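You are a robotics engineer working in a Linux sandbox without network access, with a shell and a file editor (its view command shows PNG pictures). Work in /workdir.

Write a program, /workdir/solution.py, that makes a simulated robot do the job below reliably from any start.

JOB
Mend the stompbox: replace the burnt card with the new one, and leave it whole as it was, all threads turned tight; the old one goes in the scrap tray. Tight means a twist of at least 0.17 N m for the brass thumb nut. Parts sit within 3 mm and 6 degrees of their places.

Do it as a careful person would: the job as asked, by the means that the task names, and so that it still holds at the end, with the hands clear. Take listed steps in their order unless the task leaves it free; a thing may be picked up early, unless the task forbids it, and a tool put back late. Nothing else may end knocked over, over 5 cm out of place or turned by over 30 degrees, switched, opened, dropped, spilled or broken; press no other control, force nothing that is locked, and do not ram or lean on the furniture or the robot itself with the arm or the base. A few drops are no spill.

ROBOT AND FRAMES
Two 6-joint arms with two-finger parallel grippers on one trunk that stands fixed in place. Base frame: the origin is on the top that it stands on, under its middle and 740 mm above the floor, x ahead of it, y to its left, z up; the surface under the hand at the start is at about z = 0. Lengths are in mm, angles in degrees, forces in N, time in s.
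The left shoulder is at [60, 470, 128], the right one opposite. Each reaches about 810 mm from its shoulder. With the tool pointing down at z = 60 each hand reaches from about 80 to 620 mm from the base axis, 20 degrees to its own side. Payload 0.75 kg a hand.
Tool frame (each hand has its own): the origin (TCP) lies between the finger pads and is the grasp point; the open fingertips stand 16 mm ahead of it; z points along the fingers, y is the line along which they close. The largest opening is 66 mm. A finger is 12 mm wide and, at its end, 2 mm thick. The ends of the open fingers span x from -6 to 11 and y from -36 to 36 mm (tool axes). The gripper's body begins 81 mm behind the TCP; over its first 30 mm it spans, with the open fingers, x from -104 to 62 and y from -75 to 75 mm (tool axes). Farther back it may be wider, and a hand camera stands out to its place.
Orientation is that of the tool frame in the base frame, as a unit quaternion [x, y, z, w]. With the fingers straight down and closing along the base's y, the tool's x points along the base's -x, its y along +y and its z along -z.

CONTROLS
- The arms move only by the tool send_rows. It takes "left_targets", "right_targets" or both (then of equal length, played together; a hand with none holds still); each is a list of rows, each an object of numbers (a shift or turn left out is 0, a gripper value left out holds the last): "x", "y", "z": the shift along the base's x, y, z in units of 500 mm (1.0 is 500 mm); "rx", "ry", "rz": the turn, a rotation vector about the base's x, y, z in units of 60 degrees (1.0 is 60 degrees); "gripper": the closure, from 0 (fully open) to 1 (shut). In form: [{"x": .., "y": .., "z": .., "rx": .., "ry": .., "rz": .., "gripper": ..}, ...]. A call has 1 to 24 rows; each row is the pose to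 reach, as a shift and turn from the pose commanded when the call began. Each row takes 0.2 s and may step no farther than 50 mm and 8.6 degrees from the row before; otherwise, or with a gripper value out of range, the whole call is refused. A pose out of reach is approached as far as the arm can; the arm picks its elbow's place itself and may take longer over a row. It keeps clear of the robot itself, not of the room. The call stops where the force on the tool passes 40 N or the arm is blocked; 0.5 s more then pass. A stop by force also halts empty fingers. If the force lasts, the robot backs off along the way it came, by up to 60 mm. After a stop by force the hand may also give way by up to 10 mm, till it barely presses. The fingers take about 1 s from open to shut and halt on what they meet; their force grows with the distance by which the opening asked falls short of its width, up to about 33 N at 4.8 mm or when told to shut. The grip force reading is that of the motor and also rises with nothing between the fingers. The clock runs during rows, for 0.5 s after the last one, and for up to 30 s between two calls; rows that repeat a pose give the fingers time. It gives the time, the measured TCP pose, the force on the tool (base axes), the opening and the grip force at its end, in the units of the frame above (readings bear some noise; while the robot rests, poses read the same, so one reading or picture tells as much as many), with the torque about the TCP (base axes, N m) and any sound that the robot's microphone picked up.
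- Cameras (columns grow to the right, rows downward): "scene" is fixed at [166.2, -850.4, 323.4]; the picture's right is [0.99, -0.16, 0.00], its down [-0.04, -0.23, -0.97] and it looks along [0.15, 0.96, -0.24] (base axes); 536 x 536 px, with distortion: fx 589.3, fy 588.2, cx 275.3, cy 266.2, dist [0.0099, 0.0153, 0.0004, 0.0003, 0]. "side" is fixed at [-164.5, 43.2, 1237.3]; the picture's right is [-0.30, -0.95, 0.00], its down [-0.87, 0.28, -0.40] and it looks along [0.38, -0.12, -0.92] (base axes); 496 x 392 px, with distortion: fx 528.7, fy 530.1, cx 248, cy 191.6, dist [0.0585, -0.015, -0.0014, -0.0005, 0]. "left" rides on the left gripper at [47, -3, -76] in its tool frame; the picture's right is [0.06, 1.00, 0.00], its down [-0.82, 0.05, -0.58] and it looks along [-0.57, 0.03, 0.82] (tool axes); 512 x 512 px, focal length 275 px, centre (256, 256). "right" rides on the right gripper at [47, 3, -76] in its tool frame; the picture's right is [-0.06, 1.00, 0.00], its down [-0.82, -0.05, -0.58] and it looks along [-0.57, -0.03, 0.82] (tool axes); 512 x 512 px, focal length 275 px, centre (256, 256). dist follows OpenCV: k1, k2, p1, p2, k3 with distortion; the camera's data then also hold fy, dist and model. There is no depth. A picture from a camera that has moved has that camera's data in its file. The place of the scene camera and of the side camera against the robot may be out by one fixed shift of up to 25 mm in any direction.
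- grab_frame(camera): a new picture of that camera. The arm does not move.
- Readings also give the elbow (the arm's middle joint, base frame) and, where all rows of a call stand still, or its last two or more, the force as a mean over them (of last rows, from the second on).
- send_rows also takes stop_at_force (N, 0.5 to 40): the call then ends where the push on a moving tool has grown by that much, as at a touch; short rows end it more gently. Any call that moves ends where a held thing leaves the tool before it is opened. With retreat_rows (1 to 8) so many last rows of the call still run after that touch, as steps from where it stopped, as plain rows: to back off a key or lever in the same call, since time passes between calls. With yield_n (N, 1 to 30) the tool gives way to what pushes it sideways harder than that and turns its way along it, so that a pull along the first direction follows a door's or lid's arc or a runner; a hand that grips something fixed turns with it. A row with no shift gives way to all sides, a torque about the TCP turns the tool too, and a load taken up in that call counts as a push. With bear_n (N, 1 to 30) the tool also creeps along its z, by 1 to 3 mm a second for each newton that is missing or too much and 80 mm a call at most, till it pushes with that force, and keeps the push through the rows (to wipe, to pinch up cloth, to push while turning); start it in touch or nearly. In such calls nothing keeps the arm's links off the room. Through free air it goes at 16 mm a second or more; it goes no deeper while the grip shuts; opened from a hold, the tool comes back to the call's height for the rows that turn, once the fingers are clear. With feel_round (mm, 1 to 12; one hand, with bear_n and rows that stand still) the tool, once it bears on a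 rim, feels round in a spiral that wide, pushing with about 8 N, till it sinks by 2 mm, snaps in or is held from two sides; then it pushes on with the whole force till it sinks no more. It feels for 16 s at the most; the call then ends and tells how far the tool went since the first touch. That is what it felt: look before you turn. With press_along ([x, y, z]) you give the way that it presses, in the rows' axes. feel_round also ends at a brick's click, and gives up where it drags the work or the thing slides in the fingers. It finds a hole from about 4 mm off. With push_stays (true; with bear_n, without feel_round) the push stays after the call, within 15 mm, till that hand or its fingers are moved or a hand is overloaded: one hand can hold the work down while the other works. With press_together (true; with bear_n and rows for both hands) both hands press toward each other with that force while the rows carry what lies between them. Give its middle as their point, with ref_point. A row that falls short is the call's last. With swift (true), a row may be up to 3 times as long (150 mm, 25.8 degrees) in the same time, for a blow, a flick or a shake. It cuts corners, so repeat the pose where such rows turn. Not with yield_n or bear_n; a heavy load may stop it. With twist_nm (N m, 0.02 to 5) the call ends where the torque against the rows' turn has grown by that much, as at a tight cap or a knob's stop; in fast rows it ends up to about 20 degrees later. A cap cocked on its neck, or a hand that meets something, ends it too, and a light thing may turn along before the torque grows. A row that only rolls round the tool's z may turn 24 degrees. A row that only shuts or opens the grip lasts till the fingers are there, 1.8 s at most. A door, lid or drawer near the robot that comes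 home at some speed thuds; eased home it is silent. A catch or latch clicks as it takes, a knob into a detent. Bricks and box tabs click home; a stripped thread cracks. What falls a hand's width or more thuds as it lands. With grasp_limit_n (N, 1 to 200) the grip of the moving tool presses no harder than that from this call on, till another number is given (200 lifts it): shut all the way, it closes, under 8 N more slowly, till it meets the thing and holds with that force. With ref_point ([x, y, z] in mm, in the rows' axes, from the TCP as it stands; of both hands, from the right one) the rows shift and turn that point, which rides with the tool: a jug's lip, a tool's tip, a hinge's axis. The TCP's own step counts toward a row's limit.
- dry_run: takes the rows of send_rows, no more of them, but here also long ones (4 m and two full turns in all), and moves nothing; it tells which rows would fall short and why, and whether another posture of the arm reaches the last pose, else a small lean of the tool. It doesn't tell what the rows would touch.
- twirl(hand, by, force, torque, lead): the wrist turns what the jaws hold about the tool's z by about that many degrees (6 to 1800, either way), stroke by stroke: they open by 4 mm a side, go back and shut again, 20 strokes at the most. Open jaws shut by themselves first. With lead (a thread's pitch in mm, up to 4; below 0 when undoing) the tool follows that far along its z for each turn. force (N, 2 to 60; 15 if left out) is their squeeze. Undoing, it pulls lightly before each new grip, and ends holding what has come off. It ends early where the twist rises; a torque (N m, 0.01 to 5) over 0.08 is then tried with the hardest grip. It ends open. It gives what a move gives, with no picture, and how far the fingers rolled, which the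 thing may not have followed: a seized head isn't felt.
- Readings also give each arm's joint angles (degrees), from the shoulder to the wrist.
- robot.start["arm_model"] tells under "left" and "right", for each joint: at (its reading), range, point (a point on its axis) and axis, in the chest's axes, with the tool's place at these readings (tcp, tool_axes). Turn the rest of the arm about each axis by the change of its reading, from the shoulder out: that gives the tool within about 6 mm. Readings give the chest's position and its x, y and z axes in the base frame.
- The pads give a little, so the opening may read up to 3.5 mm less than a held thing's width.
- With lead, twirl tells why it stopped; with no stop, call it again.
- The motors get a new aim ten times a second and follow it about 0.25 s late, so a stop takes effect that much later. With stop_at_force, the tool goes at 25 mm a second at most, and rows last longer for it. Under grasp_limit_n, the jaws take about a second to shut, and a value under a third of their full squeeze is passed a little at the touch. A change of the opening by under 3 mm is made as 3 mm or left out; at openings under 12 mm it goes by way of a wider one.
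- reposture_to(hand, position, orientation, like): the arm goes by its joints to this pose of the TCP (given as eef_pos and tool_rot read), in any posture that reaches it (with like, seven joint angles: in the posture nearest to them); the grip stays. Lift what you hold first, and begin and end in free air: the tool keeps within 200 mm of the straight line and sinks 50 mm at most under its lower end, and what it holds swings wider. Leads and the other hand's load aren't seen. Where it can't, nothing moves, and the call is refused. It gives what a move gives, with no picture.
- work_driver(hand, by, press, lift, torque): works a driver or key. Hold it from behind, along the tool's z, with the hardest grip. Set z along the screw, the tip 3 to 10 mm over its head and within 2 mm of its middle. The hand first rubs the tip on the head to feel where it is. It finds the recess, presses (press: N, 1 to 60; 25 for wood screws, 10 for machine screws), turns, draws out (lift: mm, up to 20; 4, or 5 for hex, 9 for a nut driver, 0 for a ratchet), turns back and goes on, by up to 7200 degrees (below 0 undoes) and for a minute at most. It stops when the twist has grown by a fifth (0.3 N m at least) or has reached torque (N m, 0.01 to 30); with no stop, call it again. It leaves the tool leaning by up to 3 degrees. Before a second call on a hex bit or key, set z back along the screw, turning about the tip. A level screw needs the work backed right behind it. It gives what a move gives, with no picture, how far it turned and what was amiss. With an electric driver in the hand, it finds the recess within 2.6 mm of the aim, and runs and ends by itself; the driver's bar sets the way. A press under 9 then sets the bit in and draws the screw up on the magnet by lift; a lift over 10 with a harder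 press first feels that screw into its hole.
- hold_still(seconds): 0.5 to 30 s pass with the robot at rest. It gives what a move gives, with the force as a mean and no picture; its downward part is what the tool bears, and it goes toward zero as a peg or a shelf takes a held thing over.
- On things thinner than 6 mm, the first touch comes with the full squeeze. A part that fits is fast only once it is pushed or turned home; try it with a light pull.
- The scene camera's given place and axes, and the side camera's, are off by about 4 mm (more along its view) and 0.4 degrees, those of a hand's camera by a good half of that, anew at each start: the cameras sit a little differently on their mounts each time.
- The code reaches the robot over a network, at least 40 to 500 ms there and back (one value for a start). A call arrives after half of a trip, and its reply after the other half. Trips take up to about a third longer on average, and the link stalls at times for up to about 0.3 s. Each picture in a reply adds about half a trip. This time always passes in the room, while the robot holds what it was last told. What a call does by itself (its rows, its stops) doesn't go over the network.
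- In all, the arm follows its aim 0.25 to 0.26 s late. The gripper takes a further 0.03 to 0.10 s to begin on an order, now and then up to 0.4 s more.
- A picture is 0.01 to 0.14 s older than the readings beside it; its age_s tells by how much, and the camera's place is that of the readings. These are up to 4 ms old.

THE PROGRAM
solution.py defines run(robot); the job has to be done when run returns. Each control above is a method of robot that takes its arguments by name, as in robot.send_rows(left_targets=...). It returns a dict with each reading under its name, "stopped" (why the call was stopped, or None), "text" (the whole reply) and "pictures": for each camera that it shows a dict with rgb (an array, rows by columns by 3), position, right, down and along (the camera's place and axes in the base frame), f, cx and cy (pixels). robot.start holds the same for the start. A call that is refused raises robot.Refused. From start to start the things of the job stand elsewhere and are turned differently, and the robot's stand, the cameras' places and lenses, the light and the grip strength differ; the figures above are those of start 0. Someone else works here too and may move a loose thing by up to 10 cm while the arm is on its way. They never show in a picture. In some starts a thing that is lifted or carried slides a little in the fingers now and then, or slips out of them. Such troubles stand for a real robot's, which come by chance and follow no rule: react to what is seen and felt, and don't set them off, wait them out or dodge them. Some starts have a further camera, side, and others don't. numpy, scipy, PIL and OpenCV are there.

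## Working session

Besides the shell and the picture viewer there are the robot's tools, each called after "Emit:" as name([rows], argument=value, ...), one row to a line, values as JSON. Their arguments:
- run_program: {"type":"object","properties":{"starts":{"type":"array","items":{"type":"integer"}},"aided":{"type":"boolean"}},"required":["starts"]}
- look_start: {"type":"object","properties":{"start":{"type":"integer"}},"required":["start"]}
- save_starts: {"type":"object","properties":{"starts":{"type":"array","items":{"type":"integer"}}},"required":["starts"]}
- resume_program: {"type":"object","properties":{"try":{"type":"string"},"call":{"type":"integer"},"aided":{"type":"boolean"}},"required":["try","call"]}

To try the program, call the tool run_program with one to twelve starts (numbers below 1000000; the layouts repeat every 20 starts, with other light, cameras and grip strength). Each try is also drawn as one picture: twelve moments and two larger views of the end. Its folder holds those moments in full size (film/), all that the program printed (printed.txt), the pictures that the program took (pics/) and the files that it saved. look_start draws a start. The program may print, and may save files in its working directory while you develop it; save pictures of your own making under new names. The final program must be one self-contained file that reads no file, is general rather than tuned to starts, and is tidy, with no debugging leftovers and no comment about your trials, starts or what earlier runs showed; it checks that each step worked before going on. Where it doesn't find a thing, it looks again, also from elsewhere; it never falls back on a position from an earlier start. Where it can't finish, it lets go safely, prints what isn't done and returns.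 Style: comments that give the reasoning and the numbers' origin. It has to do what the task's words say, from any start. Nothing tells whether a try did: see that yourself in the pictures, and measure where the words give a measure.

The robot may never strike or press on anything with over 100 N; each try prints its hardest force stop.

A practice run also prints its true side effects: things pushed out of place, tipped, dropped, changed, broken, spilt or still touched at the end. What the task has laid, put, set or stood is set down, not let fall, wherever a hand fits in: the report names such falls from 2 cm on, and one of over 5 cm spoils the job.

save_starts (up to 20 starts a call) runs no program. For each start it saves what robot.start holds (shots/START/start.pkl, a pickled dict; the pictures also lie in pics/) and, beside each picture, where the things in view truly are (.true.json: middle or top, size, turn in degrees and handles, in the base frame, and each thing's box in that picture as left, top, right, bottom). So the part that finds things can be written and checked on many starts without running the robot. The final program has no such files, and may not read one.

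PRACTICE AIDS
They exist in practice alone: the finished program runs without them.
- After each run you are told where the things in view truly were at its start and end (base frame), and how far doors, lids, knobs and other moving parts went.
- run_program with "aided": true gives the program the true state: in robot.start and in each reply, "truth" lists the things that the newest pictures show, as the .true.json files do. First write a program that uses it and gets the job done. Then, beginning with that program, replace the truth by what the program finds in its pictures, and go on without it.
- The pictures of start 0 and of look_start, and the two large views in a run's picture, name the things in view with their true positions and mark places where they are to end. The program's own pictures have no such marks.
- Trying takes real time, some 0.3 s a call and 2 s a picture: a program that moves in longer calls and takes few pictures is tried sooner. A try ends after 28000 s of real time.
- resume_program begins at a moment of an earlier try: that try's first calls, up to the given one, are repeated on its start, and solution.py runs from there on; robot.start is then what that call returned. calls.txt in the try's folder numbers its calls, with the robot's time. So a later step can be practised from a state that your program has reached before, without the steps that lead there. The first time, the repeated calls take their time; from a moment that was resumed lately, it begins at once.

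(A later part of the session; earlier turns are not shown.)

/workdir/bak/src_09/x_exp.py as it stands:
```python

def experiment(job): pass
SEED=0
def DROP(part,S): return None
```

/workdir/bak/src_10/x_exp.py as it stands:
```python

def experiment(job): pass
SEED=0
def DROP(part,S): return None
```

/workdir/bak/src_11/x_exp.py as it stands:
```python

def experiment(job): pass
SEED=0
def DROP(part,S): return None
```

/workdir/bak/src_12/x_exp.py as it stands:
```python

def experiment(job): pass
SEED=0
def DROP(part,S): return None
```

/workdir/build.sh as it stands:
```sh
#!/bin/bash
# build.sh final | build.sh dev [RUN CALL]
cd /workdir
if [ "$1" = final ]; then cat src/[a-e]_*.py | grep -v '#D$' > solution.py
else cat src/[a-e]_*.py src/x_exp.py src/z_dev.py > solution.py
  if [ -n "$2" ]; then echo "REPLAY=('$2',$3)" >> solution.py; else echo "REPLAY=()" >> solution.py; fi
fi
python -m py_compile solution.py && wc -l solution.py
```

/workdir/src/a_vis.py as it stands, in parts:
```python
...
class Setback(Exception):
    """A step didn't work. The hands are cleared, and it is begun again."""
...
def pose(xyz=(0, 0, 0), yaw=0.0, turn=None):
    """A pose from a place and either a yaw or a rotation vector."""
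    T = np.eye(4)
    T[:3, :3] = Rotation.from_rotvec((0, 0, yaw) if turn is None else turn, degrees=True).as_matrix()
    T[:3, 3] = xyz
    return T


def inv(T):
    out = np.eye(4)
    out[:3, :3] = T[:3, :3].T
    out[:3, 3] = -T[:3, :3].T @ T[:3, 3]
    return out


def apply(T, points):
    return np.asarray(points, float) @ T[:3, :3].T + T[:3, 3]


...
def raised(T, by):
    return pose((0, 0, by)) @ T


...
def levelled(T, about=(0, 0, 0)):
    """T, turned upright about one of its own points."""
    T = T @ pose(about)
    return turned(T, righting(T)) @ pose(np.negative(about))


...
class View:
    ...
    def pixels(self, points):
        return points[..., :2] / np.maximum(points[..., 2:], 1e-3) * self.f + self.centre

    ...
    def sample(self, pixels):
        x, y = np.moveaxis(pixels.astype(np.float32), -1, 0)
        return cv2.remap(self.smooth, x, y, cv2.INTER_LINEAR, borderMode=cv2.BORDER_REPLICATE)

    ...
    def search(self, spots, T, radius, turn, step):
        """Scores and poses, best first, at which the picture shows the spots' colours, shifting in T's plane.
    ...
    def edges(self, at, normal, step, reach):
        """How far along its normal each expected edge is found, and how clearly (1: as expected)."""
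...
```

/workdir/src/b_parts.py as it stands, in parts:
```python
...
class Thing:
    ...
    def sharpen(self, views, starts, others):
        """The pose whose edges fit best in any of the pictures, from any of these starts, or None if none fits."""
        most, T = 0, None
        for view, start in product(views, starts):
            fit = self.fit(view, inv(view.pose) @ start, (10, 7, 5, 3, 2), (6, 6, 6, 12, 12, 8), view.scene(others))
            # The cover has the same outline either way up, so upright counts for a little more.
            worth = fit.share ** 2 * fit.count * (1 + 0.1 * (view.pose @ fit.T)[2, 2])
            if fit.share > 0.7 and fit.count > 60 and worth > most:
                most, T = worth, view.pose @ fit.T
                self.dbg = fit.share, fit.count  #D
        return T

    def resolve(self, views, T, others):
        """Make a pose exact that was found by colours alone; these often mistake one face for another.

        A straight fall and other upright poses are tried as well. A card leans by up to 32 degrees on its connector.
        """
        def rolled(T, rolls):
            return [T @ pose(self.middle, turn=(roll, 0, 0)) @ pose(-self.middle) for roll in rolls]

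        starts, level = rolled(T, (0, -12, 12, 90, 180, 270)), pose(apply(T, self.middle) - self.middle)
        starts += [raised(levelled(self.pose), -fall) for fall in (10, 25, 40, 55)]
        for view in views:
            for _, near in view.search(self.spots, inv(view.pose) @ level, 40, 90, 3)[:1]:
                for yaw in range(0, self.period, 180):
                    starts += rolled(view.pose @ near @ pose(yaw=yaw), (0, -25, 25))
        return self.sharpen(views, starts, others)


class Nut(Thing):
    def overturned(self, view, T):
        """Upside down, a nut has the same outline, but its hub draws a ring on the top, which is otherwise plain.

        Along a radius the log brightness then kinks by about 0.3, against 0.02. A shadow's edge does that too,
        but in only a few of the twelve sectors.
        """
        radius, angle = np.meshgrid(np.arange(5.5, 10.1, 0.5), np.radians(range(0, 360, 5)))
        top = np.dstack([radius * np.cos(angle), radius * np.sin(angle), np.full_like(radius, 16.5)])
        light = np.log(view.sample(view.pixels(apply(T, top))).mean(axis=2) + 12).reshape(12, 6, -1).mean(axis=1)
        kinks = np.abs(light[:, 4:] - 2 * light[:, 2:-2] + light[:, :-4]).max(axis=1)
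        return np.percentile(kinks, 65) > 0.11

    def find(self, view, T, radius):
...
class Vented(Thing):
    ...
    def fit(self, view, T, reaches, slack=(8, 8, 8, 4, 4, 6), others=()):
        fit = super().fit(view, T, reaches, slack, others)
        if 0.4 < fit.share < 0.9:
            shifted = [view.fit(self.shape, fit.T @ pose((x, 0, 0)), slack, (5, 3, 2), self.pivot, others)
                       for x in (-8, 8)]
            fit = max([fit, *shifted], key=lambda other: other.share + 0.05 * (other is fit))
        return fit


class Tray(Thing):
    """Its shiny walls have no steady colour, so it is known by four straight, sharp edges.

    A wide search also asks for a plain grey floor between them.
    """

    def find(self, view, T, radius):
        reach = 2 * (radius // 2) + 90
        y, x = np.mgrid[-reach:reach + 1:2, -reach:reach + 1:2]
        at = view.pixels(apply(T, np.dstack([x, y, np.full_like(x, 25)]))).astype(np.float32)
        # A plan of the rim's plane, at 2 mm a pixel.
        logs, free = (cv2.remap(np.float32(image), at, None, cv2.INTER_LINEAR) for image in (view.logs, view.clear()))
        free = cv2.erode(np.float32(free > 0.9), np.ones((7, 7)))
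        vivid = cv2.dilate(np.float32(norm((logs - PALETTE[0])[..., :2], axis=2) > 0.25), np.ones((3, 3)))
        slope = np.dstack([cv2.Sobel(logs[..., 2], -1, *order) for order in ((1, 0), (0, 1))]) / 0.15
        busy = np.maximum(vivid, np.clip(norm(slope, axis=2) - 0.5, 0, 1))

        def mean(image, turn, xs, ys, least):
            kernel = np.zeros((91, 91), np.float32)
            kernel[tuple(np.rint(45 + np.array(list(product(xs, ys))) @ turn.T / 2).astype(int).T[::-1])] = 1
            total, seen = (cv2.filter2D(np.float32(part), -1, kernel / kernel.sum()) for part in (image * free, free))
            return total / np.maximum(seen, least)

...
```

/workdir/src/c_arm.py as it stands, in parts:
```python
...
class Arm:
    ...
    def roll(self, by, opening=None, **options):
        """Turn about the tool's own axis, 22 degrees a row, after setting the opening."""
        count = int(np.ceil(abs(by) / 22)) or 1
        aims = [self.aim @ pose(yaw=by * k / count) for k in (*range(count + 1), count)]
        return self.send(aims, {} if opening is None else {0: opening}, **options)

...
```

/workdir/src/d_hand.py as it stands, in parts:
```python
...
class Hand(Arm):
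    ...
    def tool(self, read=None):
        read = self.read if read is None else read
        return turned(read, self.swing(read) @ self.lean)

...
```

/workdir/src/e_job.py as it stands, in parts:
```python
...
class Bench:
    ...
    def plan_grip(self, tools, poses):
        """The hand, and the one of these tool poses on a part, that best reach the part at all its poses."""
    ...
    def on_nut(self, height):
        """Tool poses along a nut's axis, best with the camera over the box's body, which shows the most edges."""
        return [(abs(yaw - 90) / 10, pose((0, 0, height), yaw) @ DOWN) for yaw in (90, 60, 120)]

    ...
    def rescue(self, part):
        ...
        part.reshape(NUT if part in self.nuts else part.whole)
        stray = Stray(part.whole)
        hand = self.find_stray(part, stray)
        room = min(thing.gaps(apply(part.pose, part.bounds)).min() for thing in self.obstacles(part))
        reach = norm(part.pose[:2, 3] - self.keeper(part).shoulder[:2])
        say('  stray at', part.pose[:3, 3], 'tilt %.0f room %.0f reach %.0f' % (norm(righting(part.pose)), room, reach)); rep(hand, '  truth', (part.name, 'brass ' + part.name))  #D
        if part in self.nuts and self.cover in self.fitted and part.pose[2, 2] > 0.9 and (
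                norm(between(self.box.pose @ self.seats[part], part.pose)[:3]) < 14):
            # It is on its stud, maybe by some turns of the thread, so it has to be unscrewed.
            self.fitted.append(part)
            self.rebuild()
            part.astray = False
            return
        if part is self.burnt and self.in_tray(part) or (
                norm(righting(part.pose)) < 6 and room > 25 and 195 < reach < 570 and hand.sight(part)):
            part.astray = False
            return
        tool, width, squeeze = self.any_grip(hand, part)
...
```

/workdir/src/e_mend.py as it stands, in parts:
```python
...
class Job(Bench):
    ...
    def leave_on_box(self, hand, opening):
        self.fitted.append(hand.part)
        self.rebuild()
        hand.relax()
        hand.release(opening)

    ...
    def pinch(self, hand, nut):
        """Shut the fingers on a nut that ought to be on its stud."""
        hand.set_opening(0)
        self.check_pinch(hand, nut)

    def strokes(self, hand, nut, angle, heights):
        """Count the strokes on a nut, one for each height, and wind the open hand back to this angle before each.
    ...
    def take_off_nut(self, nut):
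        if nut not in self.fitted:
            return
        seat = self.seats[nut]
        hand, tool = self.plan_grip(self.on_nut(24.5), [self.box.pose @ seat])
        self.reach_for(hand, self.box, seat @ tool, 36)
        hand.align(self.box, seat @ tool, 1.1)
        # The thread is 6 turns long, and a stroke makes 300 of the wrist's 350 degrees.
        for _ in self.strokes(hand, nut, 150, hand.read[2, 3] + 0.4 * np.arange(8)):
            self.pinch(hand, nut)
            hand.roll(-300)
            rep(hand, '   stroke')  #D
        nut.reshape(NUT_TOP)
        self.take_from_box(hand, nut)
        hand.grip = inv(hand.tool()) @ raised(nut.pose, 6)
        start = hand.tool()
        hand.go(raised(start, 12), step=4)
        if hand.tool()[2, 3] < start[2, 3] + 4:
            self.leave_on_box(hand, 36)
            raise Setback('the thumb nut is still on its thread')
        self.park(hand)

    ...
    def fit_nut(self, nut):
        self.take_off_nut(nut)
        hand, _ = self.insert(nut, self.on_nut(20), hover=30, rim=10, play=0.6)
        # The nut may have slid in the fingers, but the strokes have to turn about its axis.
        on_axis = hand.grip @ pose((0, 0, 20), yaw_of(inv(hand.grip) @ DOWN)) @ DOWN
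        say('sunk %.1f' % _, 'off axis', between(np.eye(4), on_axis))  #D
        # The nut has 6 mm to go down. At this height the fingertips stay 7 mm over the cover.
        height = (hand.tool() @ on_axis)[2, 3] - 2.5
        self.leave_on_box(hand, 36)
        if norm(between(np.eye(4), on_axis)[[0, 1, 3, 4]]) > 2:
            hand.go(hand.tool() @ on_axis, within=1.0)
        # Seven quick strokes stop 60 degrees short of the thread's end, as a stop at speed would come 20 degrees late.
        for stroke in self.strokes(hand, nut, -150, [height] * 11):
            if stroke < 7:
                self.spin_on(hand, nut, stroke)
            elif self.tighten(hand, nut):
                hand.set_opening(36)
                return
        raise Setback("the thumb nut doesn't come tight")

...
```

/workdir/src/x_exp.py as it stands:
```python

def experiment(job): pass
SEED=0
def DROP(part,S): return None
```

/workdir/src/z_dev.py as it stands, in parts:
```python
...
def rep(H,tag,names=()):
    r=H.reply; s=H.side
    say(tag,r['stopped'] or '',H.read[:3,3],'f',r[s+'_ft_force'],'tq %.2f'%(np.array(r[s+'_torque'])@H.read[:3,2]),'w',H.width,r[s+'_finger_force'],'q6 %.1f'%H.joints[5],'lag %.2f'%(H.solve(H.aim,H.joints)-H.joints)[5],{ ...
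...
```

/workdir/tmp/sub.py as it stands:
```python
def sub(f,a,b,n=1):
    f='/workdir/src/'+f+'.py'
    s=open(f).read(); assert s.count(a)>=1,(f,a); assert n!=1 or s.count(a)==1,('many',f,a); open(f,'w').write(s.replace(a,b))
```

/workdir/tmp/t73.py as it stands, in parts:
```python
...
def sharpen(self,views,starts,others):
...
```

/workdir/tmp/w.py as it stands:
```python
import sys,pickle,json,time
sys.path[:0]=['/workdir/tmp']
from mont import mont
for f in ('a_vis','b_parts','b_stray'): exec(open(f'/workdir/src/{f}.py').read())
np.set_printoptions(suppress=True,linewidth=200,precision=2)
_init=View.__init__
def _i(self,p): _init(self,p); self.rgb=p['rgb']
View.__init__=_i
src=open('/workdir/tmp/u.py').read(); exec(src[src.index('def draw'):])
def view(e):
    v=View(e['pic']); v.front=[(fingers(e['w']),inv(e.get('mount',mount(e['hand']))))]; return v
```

```bash
cd /workdir; cat > tmp/e80.py <<'EOF'
from sub import sub
sub('b_parts',"""            # The cover has the same outline either way up, so upright counts for a little more.
""","""            # Most parts land upright, so that counts for a little more.
""")
sub('b_parts',"""            fit = max([fit, *shifted], key=lambda other: other.share + 0.05 * (other is fit))
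        return fit
""","""            fit = max([fit, *shifted], key=lambda other: other.share + 0.05 * (other is fit))
        return fit

    def resolve(self, views, T, others):
        \"\"\"The cover has the same outline either way up, and from afar its vents are too fine to give edges.

        They still make a wave in the log brightness, 0.09 to 0.2 high; any other face gives 0.03 at most.
        \"\"\"
        def stripes(T):
            x, y = np.mgrid[-28:28:0.5, -10:11:5]
            top, total = np.dstack([x, y, np.full_like(x, 38)]), 0
            for view in views:
                seen = inv(view.pose) @ T
                light = np.log(view.sample(view.pixels(apply(seen, top))).mean(axis=2) + 12)
                # A picture counts by how far its camera is above the top's plane.
                total += max(inv(seen)[2, 3] - 38, 0) * (abs(np.mean(light * np.exp(2j * np.pi * x / 8))) - 0.05)
            return total

        T = super().resolve(views, T, others)
        return T if T is None else max(T, self.rolled(T, 180), key=stripes)
""")
sub('b_parts',"""    def resolve(self, views, T, others):
        \"\"\"Make a pose exact that was found by colours alone; these often mistake one face for another.

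        A straight fall and other upright poses are tried as well. A card leans by up to 32 degrees on its connector.
        \"\"\"
        def rolled(T, rolls):
            return [T @ pose(self.middle, turn=(roll, 0, 0)) @ pose(-self.middle) for roll in rolls]

        starts, level = rolled(T, (0, -12, 12, 90, 180, 270)), pose(apply(T, self.middle) - self.middle)
        starts += [raised(levelled(self.pose), -fall) for fall in (10, 25, 40, 55)]
        for view in views:
            for _, near in view.search(self.spots, inv(view.pose) @ level, 40, 90, 3)[:1]:
                for yaw in range(0, self.period, 180):
                    starts += rolled(view.pose @ near @ pose(yaw=yaw), (0, -25, 25))
        return self.sharpen(views, starts, others)
""","""    def rolled(self, T, roll):
        return T @ pose(self.middle, turn=(roll, 0, 0)) @ pose(-self.middle)

    def resolve(self, views, T, others):
        \"\"\"Make a pose exact that was found by colours alone; these often mistake one face for another.

        A straight fall and other upright poses are tried as well. A card leans by up to 32 degrees on its connector.
        \"\"\"
        level = pose(apply(T, self.middle) - self.middle)
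        starts = [self.rolled(T, roll) for roll in (0, -12, 12, 90, 180, 270)]
        starts += [raised(levelled(self.pose), -fall) for fall in (10, 25, 40, 55)]
        for view in views:
            for _, near in view.search(self.spots, inv(view.pose) @ level, 40, 90, 3)[:1]:
                starts += [self.rolled(view.pose @ near @ pose(yaw=yaw), roll)
                           for yaw in range(0, self.period, 180) for roll in (0, -25, 25)]
        return self.sharpen(views, starts, others)
""")
sub('b_parts',"""class Nut(Thing):
    def overturned""","""class Nut(Thing):
    \"\"\"A thumb nut. It is loose while it is known to be off its thread.\"\"\"

    loose = False

    def overturned""")
sub('e_mend',"""        hand, tool = self.plan_grip(self.on_nut(24.5), [self.box.pose @ seat])
""","""        hand, tool = self.plan_grip(self.on_nut(24.5 + 3 * nut.loose), [self.box.pose @ seat])
""")
sub('e_mend',"""        for _ in self.strokes(hand, nut, 150, hand.read[2, 3] + 0.4 * np.arange(8)):
            self.pinch(hand, nut)
            hand.roll(-300)
            rep(hand, '   stroke')  #D
""","""        for _ in self.strokes(hand, nut, 150, hand.read[2, 3] + 0.4 * np.arange(0 if nut.loose else 8)):
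            self.pinch(hand, nut)
            hand.roll(-300)
            rep(hand, '   stroke')  #D
        # A nut that has fallen back on its stud is just lifted off, but only once, in case the thread has caught.
        nut.loose = not nut.loose
""")
sub('e_mend',"""            self.leave_on_box(hand, 36)
            raise Setback('the thumb nut is still on its thread')
""","""            nut.loose = False
            self.leave_on_box(hand, 36)
            raise Setback('the thumb nut is still on its thread')
""")
sub('e_mend',"""        height = (hand.tool() @ on_axis)[2, 3] - 2.5
        self.leave_on_box(hand, 36)
""","""        height = (hand.tool() @ on_axis)[2, 3] - 2.5
        nut.loose = False
        self.leave_on_box(hand, 36)
""")
sub('e_job',"""            # It is on its stud, maybe by some turns of the thread, so it has to be unscrewed.
""","""            # It is on its stud, maybe by some turns of the thread, so it counts as fitted and is taken off again.
""")
EOF
PYTHONPATH=tmp python tmp/e80.py; sed -i 's/over=E @ pose.*/over=cover.rolled(E,180)/' tmp/t75.py; cd tmp; python t75.py | cut -c1-120 | awk '$4!="none"' | cut -d' ' -f1-7,8- | awk '{print $1,$2,$3,$4,$5,"truth",$NF}' | tr '\n' ';'; cd ..; grep -n "SETBACK\|stray at" runs/052_start189/log.txt runs/052_start187/log.txt | cut -c1-150
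```

```text
0 036_start24 24 tilt 179 truth 180;1 036_start24 29 tilt 176 truth 180;2 036_start24 37 tilt 139 truth 90;13 037_start26 88 tilt 3 truth 0;14 037_start26 93 tilt 1 truth 0;15 037_start26 109 tilt 1 truth 0;16 038_start21 33 tilt 22 truth 22;17 038_start21 37 tilt 23 truth 22;18 038_start21 41 tilt 20 truth 22;19 038_start21 45 tilt 20 truth 22;20 038_start21 49 tilt 21 truth 22;21 038_start21 53 tilt 23 truth 22;22 038_start21 56 tilt 22 truth 22;23 038_start24 42 tilt 0 truth 0;24 038_start27 37 tilt 0 truth 0;25 039_start21 34 tilt 13 truth 14;26 039_start24 34 tilt 1 truth 0;27 039_start27 27 tilt 0 truth 0;28 040_start28 54 tilt 3 truth 0;29 040_start33 111 tilt 6 truth 6;30 040_start36 102 tilt 3 truth 0;31 041_start65 45 tilt 2 truth 0;32 043_start76 44 tilt 0 truth 0;33 044_start85 28 tilt 2 truth 0;34 044_start95 44 tilt 1 truth 0;35 045_start97 25 tilt 2 truth 0;36 045_start98 42 tilt 1 truth 0;37 046_start108 22 tilt 19 truth 13;38 046_start109 43 tilt 1 truth 0;39 046_start114 45 tilt 1 truth 0;40 052_start182 43 tilt 1 truth 0;41 052_start182 53 tilt 170 truth 170;42 052_start182 61 tilt 90 truth 90;43 052_start184 26 tilt 0 truth 0;runs/052_start189/log.txt:77:114 SETBACK the thumb nut slipped out of the fingers
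runs/052_start189/log.txt:84:124   stray at [241.67 -45.98  51.31] tilt 0 room -31 reach 461
runs/052_start189/log.txt:98:143 SETBACK the thumb nut isn't between the fingers
runs/052_start189/log.txt:105:154   stray at [233.93 -25.12  52.  ] tilt 0 room -32 reach 478
runs/052_start187/log.txt:81:114 SETBACK the thumb nut slipped out of the fingers
runs/052_start187/log.txt:86:126   stray at [234.49  24.88  50.58] tilt 0 room -33 reach 478
runs/052_start187/log.txt:100:143 SETBACK the thumb nut isn't between the fingers
runs/052_start187/log.txt:106:154   stray at [240.88  25.    51.01] tilt 0 room -31 reach 480
```

```bash
cd /workdir; ./build.sh dev 052_start182 286
```

```text
1951 solution.py
```

Emit:
resume_program(try="runs/052_start182", call=286, aided=true)

```text
start 182: the program ran to its end; ended at 1169 s after 372 calls; force stops 0; side effects: none; picture: runs/053_start182/film.png
truly, at the start (base frame, mm): stompbox middle [190.0, -7.0, 29.0], turned -94.0 degrees; stompbox cover middle [223.0, -9.0, 28.0], turned -94.0 degrees; new card middle [308.0, 237.0, 22.0], turned -54.0 degrees; brass thumb nut middle [227.0, 47.0, 55.0], turned -94.0 degrees; brass thumb nut middle [219.0, -65.0, 55.0], turned -94.0 degrees; scrap tray top [313.0, -199.0, 4.0], turned -74.0 degrees; scrap tray middle [313.0, -199.0, 13.0], turned -74.0 degrees; spares board middle [298.0, 230.0, 8.0], turned -54.0 degrees; stompbox leaflet middle [591.0, -22.0, 133.0], turned -87.0 degrees; blue synth plug middle [270.0, -456.0, 7.0], turned -90.0 degrees; blue synth lead middle [386.0, -468.0, 2.0]; blue synth plug middle [270.0, -481.0, 7.0], turned -90.0 degrees; green synth plug middle [270.0, -502.0, 7.0], turned -90.0 degrees; green synth lead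 middle [386.0, -514.0, 2.0]; green synth plug middle [270.0, -527.0, 7.0], turned -90.0 degrees; red synth plug middle [270.0, 455.0, 7.0], turned -90.0 degrees
truly, at the end (base frame, mm): stompbox middle [194.0, 0.0, 29.0], turned -92.0 degrees; stompbox cover middle [226.0, -2.0, 28.0], turned -93.0 degrees; new card middle [227.0, -2.0, 22.0], turned -92.0 degrees; brass thumb nut middle [229.0, 54.0, 55.0], turned 133.0 degrees; brass thumb nut middle [224.0, -57.0, 55.0], turned 118.0 degrees; burnt card middle [313.0, -199.0, 17.0], turned -72.0 degrees; scrap tray top [313.0, -198.0, 4.0], turned -74.0 degrees; blue synth plug middle [270.0, -456.0, 7.0], turned -90.0 degrees; spares board middle [298.0, 230.0, 8.0], turned -54.0 degrees; red synth plug middle [270.0, 455.0, 7.0], turned -90.0 degrees; blue synth plug middle [270.0, -481.0, 7.0], turned -90.0 degrees; red synth plug middle [270.0, 480.0, 7.0], turned -90.0 degrees; scrap tray middle [313.0, -198.0, 13.0], turned -74.0 degrees; green synth plug middle [270.0, -502.0, 7.0], turned -90.0 degrees; yellow synth plug middle [270.0, 502.0, 7.0], turned -90.0 degrees; green synth plug middle [270.0, -527.0, 7.0], turned -90.0 degrees
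Setback: the cover was lost from sight.
Setback: the cover slipped out of the fingers.
The stompbox is mended.
```

```bash
cd /workdir; grep -n -i "setback\|coarse\|close\|stray at\|NOT FOUND\|LOST\|any grip\|=====" runs/053_start182/log.txt | cut -c1-170; ./build.sh dev 052_start189 114
```

```text
6:5   #0 NOT FOUND stompbox 230 None
14:12 ===== find the box, the new card and the tray t=27
51:75 ===== take off the first nut t=155
89:141 ===== take off the second nut t=286
108:182 ===== take off the cover t=352
140:233 ===== put the burnt card in the tray t=431
167:277 ===== plug in the new card t=497
173:286   #39 LOST TRACK cover 0.22 127
174:286   #39 NOT FOUND cover 30 None
175:286 SETBACK the cover was lost from sight
176:290   #40 coarse cover 0.44 [310.81 -41.27  68.5 ] tilt 82
178:297   #43 NOT FOUND burnt card 30 None
179:297   #43 close cover 0.49 [316.46 -28.69  27.21] tilt 104 (np.float64(0.9627329192546584), 155)
180:297   stray at [316.83 -27.96   0.33] tilt 1 room 9 reach 511
182:297 any grip cost 1 52 tilt 1 against 0 squeeze 0
210:352 SETBACK the cover slipped out of the fingers
211:356   #53 coarse cover 0.45 [325.67  -6.14  50.72] tilt 87
212:363   #56 NOT FOUND burnt card 30 None
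213:363   #56 close cover 0.49 [330.13  12.78  25.17] tilt 178 (np.float64(0.9467213114754098), 231)
214:363   stray at [331.13  12.99   0.49] tilt 1 room 50 reach 554
248:411 ===== put the cover back t=743
293:532 ===== tighten the first nut t=949
337:654 ===== tighten the second nut t=1161
342:657 ===== see that the burnt card is still in the tray t=1166
343:658 ===== end cpu 49 t=1168
1951 solution.py
```

Emit:
resume_program(try="runs/052_start189", call=114, aided=true)

```text
start 189: the program ran to its end; ended at 1321 s after 543 calls; force stops 0; side effects: none; picture: runs/054_start189/film.png
truly, at the start (base frame, mm): stompbox middle [239.0, 29.0, 29.0], turned -125.0 degrees; stompbox cover middle [266.0, 10.0, 28.0], turned -125.0 degrees; new card middle [360.0, 213.0, 22.0], turned -87.0 degrees; brass thumb nut middle [299.0, 55.0, 55.0], turned -125.0 degrees; brass thumb nut middle [234.0, -36.0, 55.0], turned -125.0 degrees; scrap tray top [360.0, -227.0, 4.0], turned -89.0 degrees; spares board middle [348.0, 212.0, 8.0], turned -87.0 degrees; scrap tray middle [360.0, -227.0, 13.0], turned -89.0 degrees; red synth plug middle [320.0, 455.0, 7.0], turned -90.0 degrees; red synth lead middle [436.0, 468.0, 2.0]; red synth plug middle [320.0, 480.0, 7.0], turned -90.0 degrees; yellow synth plug middle [320.0, 502.0, 7.0], turned -90.0 degrees; stompbox leaflet middle [649.0, -9.0, 133.0], turned -93.0 degrees; yellow synth lead middle [436.0, 514.0, 2.0]; yellow synth plug middle [320.0, 526.0, 7.0], turned -90.0 degrees; purple synth plug middle [320.0, 548.0, 7.0], turned -90.0 degrees
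truly, at the end (base frame, mm): stompbox middle [243.0, 36.0, 29.0], turned -127.0 degrees; stompbox cover middle [270.0, 16.0, 28.0], turned -127.0 degrees; new card middle [270.0, 17.0, 22.0], turned -127.0 degrees; brass thumb nut middle [303.0, 62.0, 55.0], turned 68.0 degrees; brass thumb nut middle [237.0, -28.0, 55.0], turned 68.0 degrees; burnt card middle [360.0, -227.0, 17.0], turned -90.0 degrees; scrap tray top [360.0, -227.0, 4.0], turned -89.0 degrees; red synth plug middle [320.0, 455.0, 7.0], turned -90.0 degrees; spares board middle [348.0, 212.0, 8.0], turned -87.0 degrees; red synth plug middle [320.0, 480.0, 7.0], turned -90.0 degrees; blue synth plug middle [320.0, -456.0, 7.0], turned -90.0 degrees; scrap tray middle [360.0, -227.0, 13.0], turned -89.0 degrees; yellow synth plug middle [320.0, 502.0, 7.0], turned -90.0 degrees; yellow synth plug middle [320.0, 526.0, 7.0], turned -90.0 degrees; purple synth plug middle [320.0, 548.0, 7.0], turned -90.0 degrees; white synth plug middle [320.0, -548.0, 7.0], turned -90.0 degrees
Setback: the thumb nut slipped out of the fingers.
Setback: the cover slipped out of the fingers.
Setback: the cover doesn't stand where it was set down.
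The stompbox is mended.
```

```bash
cd /workdir; sed -n '76,175p' runs/054_start189/log.txt | cut -c1-200
```

```text
113 settled  [229.9 -40.8  94.2] f [-4.8, 13.0, -3.0] tq -0.02 w 0.0 26.4 q6 150.7 lag 0.19  
114 SETBACK the thumb nut slipped out of the fingers
118   #13 r saw stompbox 0.95 280 at [243.34  10.38  -2.21] -124.4 moved [ 6.63 18.44 -6.62 -0.31] lean [0. 0.] spare 69
118   #13 coarse thumb nut 0.50 [239.12 -46.9   64.27] tilt 47
120   #14 r saw stompbox 0.77 281 at [243.56  14.62  -1.3 ] -124.3 moved [ 2.13  1.25 -0.72  0.1 ] lean [ 0.54 -1.62] spare 112
122   #15 r saw stompbox 0.94 490 at [246.22  21.76   1.18] -124.4 moved [-4.57 -0.55  0.81 -0.06] lean [ 0.79 -2.69] spare 67
124   #16 r saw stompbox 0.85 423 at [244.19  19.52   0.63] -124.3 moved [ 2.27 -0.73 -0.32  0.02] lean [ 0.74 -2.41] spare 95
124   #16 close thumb nut 0.44 [242.76 -46.31  59.42] tilt 31 ([np.float64(0.8157894736842105), np.float64(0.8333333333333334), np.float64(1.0)], [np.False_, np.False_, np.False_])
124   stray at [242.14 -45.44  50.87] tilt 0 room -31 reach 462
124   truth  [215.83 -46.85 153.48] f [2.3, 6.0, 1.5] tq 0.07 w 66.0 0.0 q6 70.6 lag -0.02  brass thu 166,134,9/104/0 brass thu 234,-36,61/111/0
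124 grip left 0.0 cost 0
127   #17 l saw stompbox 0.86 454 at [232.94  26.     4.18] -124.9 moved [  1.13 -12.58   3.46  -0.53] lean [4.21 1.61] spare 30
129   #18 l saw stompbox 0.87 513 at [232.67  26.34   4.35] -124.6 moved [ 0.14 -0.46  0.08  0.33] lean [4.31 1.66] spare 43
129    align [-0.5  -0.46  1.   -0.11  0.15  0.45]
132   #19 l saw stompbox 0.90 438 at [232.37  26.17   4.47] -124.3 moved [ 0.35 -0.19  0.12  0.3 ] lean [4.34 1.66] spare 49
132    align [-0.27  0.17  0.41 -0.21 -0.1   0.36]
137   #20 l saw stompbox 0.84 368 at [232.16  26.06   4.36] -124.1 moved [ 0.14 -0.07 -0.09  0.16] lean [4.29 1.66] spare 55
137    align [-0.13 -0.44 -0.52 -0.12 -0.07  0.17]
138 hold thumb nut 24.0
139 park tilt 0.26530478232796745 50 left 2.8648026953106752e-08
139 free place thumb nut [360.   0.] -124 worth 648 in box [-50.21 120.51]
139 carry [(0, 104), (np.int64(6), 104), (np.int64(6), 92), (np.int64(11), 92), (np.int64(11), 68), (np.int64(12), 68), (np.int64(12), 44)] 15
149   #21 held thumb nut 0.97 37 moved [-0.14  0.13 -0.   -0.01  0.01 -0.  ] at [-1.07  0.01 22.52] sd [0.19 0.18 0.07 0.7  0.7  0.01]
151    lower [-0.4  1.2 -0.3] behind 6.3
152    lower [ 0.5 -0.3  0.7] behind 6.3
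153    lower [ 0.8 -0.7  3.2] behind 6.3
154    lower [ 1.3 -1.4  5.7] behind 6.3
155    lower [ 1.3 -1.3  8.1] behind 6.3
159   #22 l saw thumb nut 0.86 83 at [362.19  -1.     4.03] -124.4 moved [-0.12 -0.75  0.33 -0.  ] lean [4.19 1.61] spare 39
159 ===== take off the second nut t=376
159 free place cover [ 90. 180.] -124 worth 658 in box [ -47.94 -203.98]
159 grip left 0 cost 0
162   #23 l saw stompbox 0.95 592 at [235.07  25.66   3.62] -124.3 moved [-1.44  2.67 -0.66 -0.24] lean [4.19 1.61] spare 68
164   #24 l saw stompbox 0.95 708 at [233.96  25.58   3.66] -123.9 moved [ 0.39  0.11 -0.18  0.42] lean [3.85 1.9 ] spare 81
164    align [ 0.5  -0.95  0.47 -0.1   0.24  0.5 ]
166   #25 l saw stompbox 0.96 728 at [234.15  25.5    3.66] -123.7 moved [-0.04  0.3  -0.03  0.24] lean [3.82 1.95] spare 86
166    align [-0.07  0.14 -0.25  0.03  0.27  0.3 ]
168 hold cover 51.2
170 carry [(0, 123), (np.int64(6), 123), (np.int64(6), 111), (np.int64(14), 111), (np.int64(14), 99), (np.int64(16), 99), (np.int64(16), 87), (np.int64(23), 87), (np.int64(23), 63)] 25
182   #26 held cover 1.00 804 moved [-0.45  0.12 -0.15 -0.04 -0.11 -0.4 ] at [ 4.03  0.06 38.28] sd [0.05 0.04 0.08 0.28 0.09 0.06]
184    lower [ 0.7   0.   -0.24] behind 3.3
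185    lower [-0.3  -0.8   0.42] behind 3.3
186    lower [-0.2  -0.1  -1.72] behind 3.3
187    lower [ 0.1  -1.    0.04] behind 3.3
188    lower [ 0.  -0.8  1.2] behind 3.3
189    lower [ 0.1  -0.7   0.26] behind 3.3
190    lower [ 0.   -1.7   1.42] behind 3.3
191    lower [ 0.   -1.9   2.98] behind 3.3
192    lower [ 0.2  -2.8   4.54] behind 3.3
196   #27 l saw cover 0.99 604 at [ 90.74 176.49   2.7 ] -124.9 moved [-0.14 -0.37 -0.01 -0.46] lean [3.74 1.93] spare 283
196 ===== take off the cover t=441
196 grip right 0 cost -0
200 tray score 1.00
200   #28 r saw scrap tray 0.00 0 at [ 360.35 -235.94   -0.  ] 92.0 moved [10.  2.  0.  4.] lean [ 0.85 -2.49] spare 150
202   #29 r saw stompbox 0.89 301 at [244.14  17.21   1.11] -124.3 moved [ 1.27 12.94 -2.56 -0.64] lean [ 0.85 -2.49] spare 40
204   #30 r saw stompbox 0.83 302 at [243.71  17.96   1.21] -124.2 moved [ 0.18 -0.82  0.12  0.1 ] lean [ 0.79 -2.71] spare 57
204    align [ 1.07  1.01 -0.98  0.08  0.02 -0.16]
206   #31 r saw stompbox 0.79 263 at [244.13  17.71   1.18] -124.1 moved [-0.02  0.37  0.02  0.05] lean [ 0.71 -2.7 ] spare 63
206    align [-0.12  0.34  0.39  0.07  0.22  0.02]
210 hold burnt card 16.8
211    pry 4  [276.    2.3  38.5] f [5.7, 10.5, 0.3] tq -0.07 w 16.8 32.9 q6 7.3 lag 0.03  
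212    pry 8  [276.8   1.5  38.1] f [5.7, 10.0, -0.6] tq -0.08 w 16.8 33.2 q6 4.5 lag 0.09  
213    pry 12  [277.7   1.9  37.9] f [5.1, 9.4, -2.1] tq -0.14 w 16.8 33.2 q6 2.1 lag -0.30  
214    pry 16  [278.7   1.5  37.4] f [7.0, 11.4, -0.9] tq -0.22 w 16.8 33.0 q6 -1.1 lag 0.00  
215    pry 20  [279.2   1.4  37.1] f [6.2, 9.1, -4.1] tq -0.09 w 16.8 33.4 q6 -4.0 lag -0.09  
216    pry 24  [282.3   1.2  39.5] f [1.1, 1.2, -2.3] tq -0.06 w 16.8 33.3 q6 -6.4 lag -0.62  
217 HEARD pop
217    pry 28  [281.6   5.3  46.2] f [3.8, 6.2, 0.2] tq 0.06 w 16.8 33.1 q6 -9.6 lag -0.30 {'heard': 'pop'} 
218 carry [(0, 114), (np.int64(6), 114), (np.int64(6), 66), (np.int64(10), 66), (np.int64(10), 54), (np.int64(10), 54), (np.int64(10), 78), (np.int64(25), 78), (np.int64(25), 54)] 25
228   #32 held burnt card 0.68 141 moved [-0.9   1.06  0.14  0.17 -0.06 -0.44] at [ 3.72  1.8  28.63] sd [0.19 0.26 0.5  1.54 1.23 0.24]
230    lower [ 1.1   0.5  -0.11] behind 4.0
231    lower [0.5  0.   0.67] behind 4.0
232    lower [ 0.5   0.3  -0.24] behind 4.0
233    lower [ 0.9  -0.5   0.15] behind 4.0
234    lower [ 0.3  -0.2   0.13] behind 4.0
235    lower [ 1.    0.5  -0.28] behind 4.0
236    lower [0.3  0.1  0.61] behind 4.0
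237    lower [1.8  0.7  2.29] behind 4.0
238    lower [1.9  0.8  4.28] behind 4.0
242   #33 r saw burnt card 0.86 190 at [ 362.51 -236.53    4.29] -88.1 moved [ 2.43  0.98  0.06 -0.18] lean [ 0.73 -2.76] spare 190
245 tray score 1.00
245   #34 r saw scrap tray 0.00 0 at [ 360.28 -233.94   -0.  ] 92.0 moved [ 2. -0.  0.  0.] lean [ 0.99 -2.82] spare 146
245   #34 r saw burnt card 0.86 93 at [ 361.1  -233.87    3.94] -88.5 moved [-2.26 -1.15 -0.33 -0.39] lean [ 0.99 -2.82] spare 146
245 ===== put the burnt card in the tray t=530
245 grip left 0 cost 1
248   #35 l saw stompbox 0.95 297 at [234.97  31.34   4.08] -125.6 moved [ -6.08 -15.2    2.88  -1.44] lean [3.21 2.03] spare 56
250   #36 l saw stompbox 0.94 364 at [236.43  30.78   3.68] -125.0 moved [ 0.5   0.4  -0.06  0.58] lean [3.75 1.82] spare 82
250    align [ 0.07 -0.29 -1.06  0.08  0.53  0.65]
253   #37 l saw new card 0.95 359 at [355.07 210.21  10.86] -85.2 moved [-8.79  7.76  7.63  0.92] lean [3.88 1.88] spare 167
255   #38 l saw new card 0.95 433 at [355.72 209.48  10.54] -84.8 moved [ 0.21  0.92 -0.25  0.45] lean [3.59 1.78] spare 185
255    align [ 1.78  0.67 -0.86  0.1  -0.08  0.87]
260   #39 l saw new card 0.93 494 at [356.18 209.76  10.57] -84.5 moved [-0.4   0.66  0.05  0.25] lean [3.4  1.78] spare 193
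260    align [-0.32  0.5  -0.16 -0.05  0.38  0.28]
262 hold new card 16.8
264   #40 held new card 0.84 279 moved [-0.03  0.65  0.13  0.2   0.32 -0.01] at [ 4.72 -2.2  29.76] sd [0.08 0.09 0.18 0.56 0.28 0.2 ]
264 carry [(0, 64), (np.int64(8), 64), (np.int64(8), 88), (np.int64(10), 88), (np.int64(10), 112)] 23
272   #41 held new card 0.81 260 moved [ 0.08  0.15 -0.14 -0.62 -0.11  0.03] at [ 4.8  -2.05 29.62] sd [0.08 0.1  0.18 0.61 0.32 0.19]
272   #41 l saw stompbox 0.91 154 at [236.79  30.93   3.67] -125.0 moved [-0.1   0.17  0.    0.04] lean [3.88 1.88] spare 83
272    align [ 0.87 -0.06  0.14  0.11  1.07  0.03]
277    lower [-0.1  1.1 -1.1] behind 5.6
```

```bash
cd /workdir; grep -n -A75 "plug in the new card" runs/054_start189/log.txt | grep -v "lower\|align" | cut -c1-220
```

```text
187:290 ===== plug in the new card t=609
188-290 grip left 0 cost 0
189-293   #42 l saw stompbox 0.94 435 at [236.71  31.18   3.43] -125.5 moved [-0.19 -0.26 -0.22 -0.53] lean [3.89 1.84] spare 71
190-295   #43 l saw stompbox 0.94 465 at [236.38  31.03   3.58] -125.3 moved [ 0.24 -0.06  0.12  0.2 ] lean [3.83 1.87] spare 78
192-297   #44 l saw cover 0.96 422 at [ 89.6  177.03   2.96] -125.6 moved [-0.17 -0.58  0.27 -0.72] lean [3.84 1.86] spare 252
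193-299   #45 l saw cover 0.99 576 at [ 89.97 176.74   2.77] -125.0 moved [-0.34  1.02 -0.18  0.6 ] lean [3.61 1.89] spare 276
195-303   #46 l saw cover 1.00 685 at [ 90.46 176.54   2.43] -124.7 moved [-0.33  0.87 -0.33  0.3 ] lean [3.36 1.93] spare 287
197-306 hold cover 51.2
198-308   #47 held cover 0.99 811 moved [ 0.19 -0.24 -0.05 -0.36 -0.12 -0.38] at [ 5.12  0.17 37.81] sd [0.05 0.04 0.08 0.28 0.09 0.06]
199-308 carry [(0, 71), (np.int64(2), 71), (np.int64(2), 83), (np.int64(9), 83), (np.int64(9), 95), (np.int64(11), 95), (np.int64(11), 107), (np.int64(19), 107), (np.int64(19), 119)] 25
200-312 SHORT stopped in row 7 (left hand): the held thing left the tool; the commanded pose is now the measured one {}
201-313 settled  [148.2 116.2  83.6] f [-0.5, 1.1, -2.1] tq -0.10 w 0.0 16.4 q6 -53.1 lag -0.02  
202-314 SETBACK the cover slipped out of the fingers
203-318   #48 l saw thumb nut 0.75 36 at [152.72 130.8    3.53] -123.6 moved [ 2.69 -7.22  0.14  0.  ] lean [3.13 2.01] spare 160
204-318   #48 coarse cover 0.27 [173.59 111.92  74.11] tilt 85
205-320   #49 l saw stompbox 0.90 294 at [231.69  30.32   2.1 ] -125.4 moved [ 3.29 -3.44 -1.47 -0.13] lean [3.13 2.01] spare 130
206-320   #49 NOT FOUND thumb nut 30 None
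207-322   #50 l saw stompbox 0.80 303 at [233.48  33.87   1.1 ] -125.6 moved [-1.77 -0.81 -0.99 -0.2 ] lean [3.57 2.3 ] spare 166
208-322   #50 NOT FOUND thumb nut 30 None
209-324   #51 l saw stompbox 0.75 250 at [233.75  32.76   1.43] -125.4 moved [ 1.5  -0.63 -0.25  0.27] lean [3.93 2.13] spare 152
210-324   #51 l saw thumb nut 0.69 35 at [155.59 131.85   3.23] -123.6 moved [-2.47  1.81 -0.31 -0.  ] lean [4.06 2.06] spare 152
211-324   #51 close cover 0.28 [174.71 101.52  40.39] tilt 99 (np.float64(0.9548022598870056), 169)
212-324   stray at [156.62 111.72  37.55] tilt 95 room -1 reach 371
213-324   truth  [150.63 113.   202.14] f [0.0, 2.6, -2.0] tq 0.06 w 65.6 0.0 q6 73.5 lag 0.07  
214-324 any grip cost 145 37 tilt 7 against 90 squeeze 0
215-328   #52 follow 0.29 [7.05 2.76 0.  ]
216-328    exact [ 7.46  1.65 -4.09  2.33 -7.    0.82]
217-334 hold cover 37.2
218-336   #53 held cover 0.68 158 moved [-0.17 -0.22  2.29  0.01 -0.24 -0.21] at [  4.22 -19.45  30.67] sd [0.58 0.32 0.31 0.81 0.08 0.37]
219-336 park tilt 90.09233389366156 50 left 40.0923339220487
220-336 free place cover [ 70. 190.] -123 worth 770 in box [ -33.13 -225.13]
221-336 carry [(0, 110), (np.int64(13), 110), (np.int64(13), 98), (np.int64(23), 98), (np.int64(23), 86), (np.int64(30), 86), (np.int64(30), 74)] 30
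222-345   #54 held cover 0.83 195 moved [-0.69  0.34  0.83 -1.01 -0.15  0.04] at [  3.53 -19.11  31.51] sd [0.6  0.28 0.35 0.92 0.09 0.39]
233-360   #55 NOT FOUND cover 30 None
234-360 SETBACK the cover doesn't stand where it was set down
235-364   #56 NOT FOUND thumb nut 30 None
236-364   #56 coarse cover 0.44 [ 59.79 183.57  62.8 ] tilt 92
237-366   #57 l saw thumb nut 0.98 40 at [154.16 132.74   5.96] -123.6 moved [ 0.05 -1.68  2.73 -0.  ] lean [4.06 2.06] spare 205
238-368   #58 NOT FOUND thumb nut 30 None
239-370   #59 NOT FOUND thumb nut 30 None
240-370   #59 close cover 0.46 [ 58.32 171.    28.16] tilt 168 (np.float64(1.0), 172)
241-370   stray at [ 56.69 172.18   2.32] tilt 1 room 63 reach 298
242-370   truth  [ 34.94 183.48 191.86] f [0.2, 1.5, -1.5] tq -0.02 w 66.0 0.0 q6 91.4 lag 0.27  
243-371   #60 l saw cover 1.00 172 at [ 56.65 172.21   2.4 ] -124.8 moved [-0.   -0.06  0.08 -0.02] lean [4.06 2.06] spare 221
244-371 grip left 0 cost 0
245-374   #61 l saw stompbox 0.95 449 at [237.56  31.95   3.67] -125.5 moved [-1.31  3.    1.98 -0.12] lean [4.38 1.95] spare 73
246-376   #62 l saw stompbox 0.96 469 at [236.63  31.14   3.65] -125.3 moved [ 0.16  0.18 -0.08  0.19] lean [3.89 1.89] spare 78
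248-378   #63 l saw cover 0.96 422 at [ 59.55 171.58   3.3 ] -124.1 moved [-0.91  1.46  0.76  0.72] lean [3.85 1.88] spare 249
249-380   #64 l saw cover 0.99 578 at [ 59.77 171.14   2.87] -123.5 moved [-0.03  0.96 -0.42  0.59] lean [3.64 1.9 ] spare 273
251-382   #65 l saw cover 0.99 686 at [ 60.32 170.93   2.74] -123.2 moved [-0.23  0.98 -0.12  0.32] lean [3.39 1.99] spare 284
253-385 hold cover 51.2
254-387   #66 held cover 1.00 811 moved [-0.06  0.93 -0.31 -0.24 -0.02 -0.21] at [ 3.76  0.06 37.77] sd [0.05 0.04 0.08 0.27 0.08 0.06]
255-387 carry [(0, 71), (np.int64(3), 71), (np.int64(3), 83), (np.int64(11), 83), (np.int64(11), 95), (np.int64(13), 95), (np.int64(13), 107), (np.int64(21), 107), (np.int64(21), 119)] 27
256-400   #67 held cover 0.99 766 moved [ 0.1  -0.06  0.    0.03  0.14 -0.02] at [ 3.86  0.   37.78] sd [0.08 0.05 0.13 0.29 0.12 0.08]
257-400   #67 l saw stompbox 0.91 158 at [236.76  31.32   3.64] -125.2 moved [-0.3   0.01 -0.01  0.1 ] lean [3.85 1.88] spare 79
```

```bash
cd /workdir; cp -r src bak/src_13; ./build.sh dev; cat tmp/sum.sh
```

```text
1951 solution.py
#!/bin/bash
# one line per run, and the setbacks
for d in /workdir/runs/$1*; do
  echo "== $(basename $d) $(tail -1 $d/log.txt | cut -c1-60) pecks $(grep -c peck $d/log.txt) | $(grep 'rim felt' $d/log.txt | awk '{printf "%s/%s ",$5,$7}')| sunk $(grep ' sunk' $d/log.txt | awk '{printf "%s ",$3}')| $(tail -1 $d/printed.txt | cut -c1-70)"
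  grep "SETBACK\|SHORT\|LOST\|Error\|RECENTRE" $d/log.txt | cut -c1-170 | head -${2:-6}
done
```

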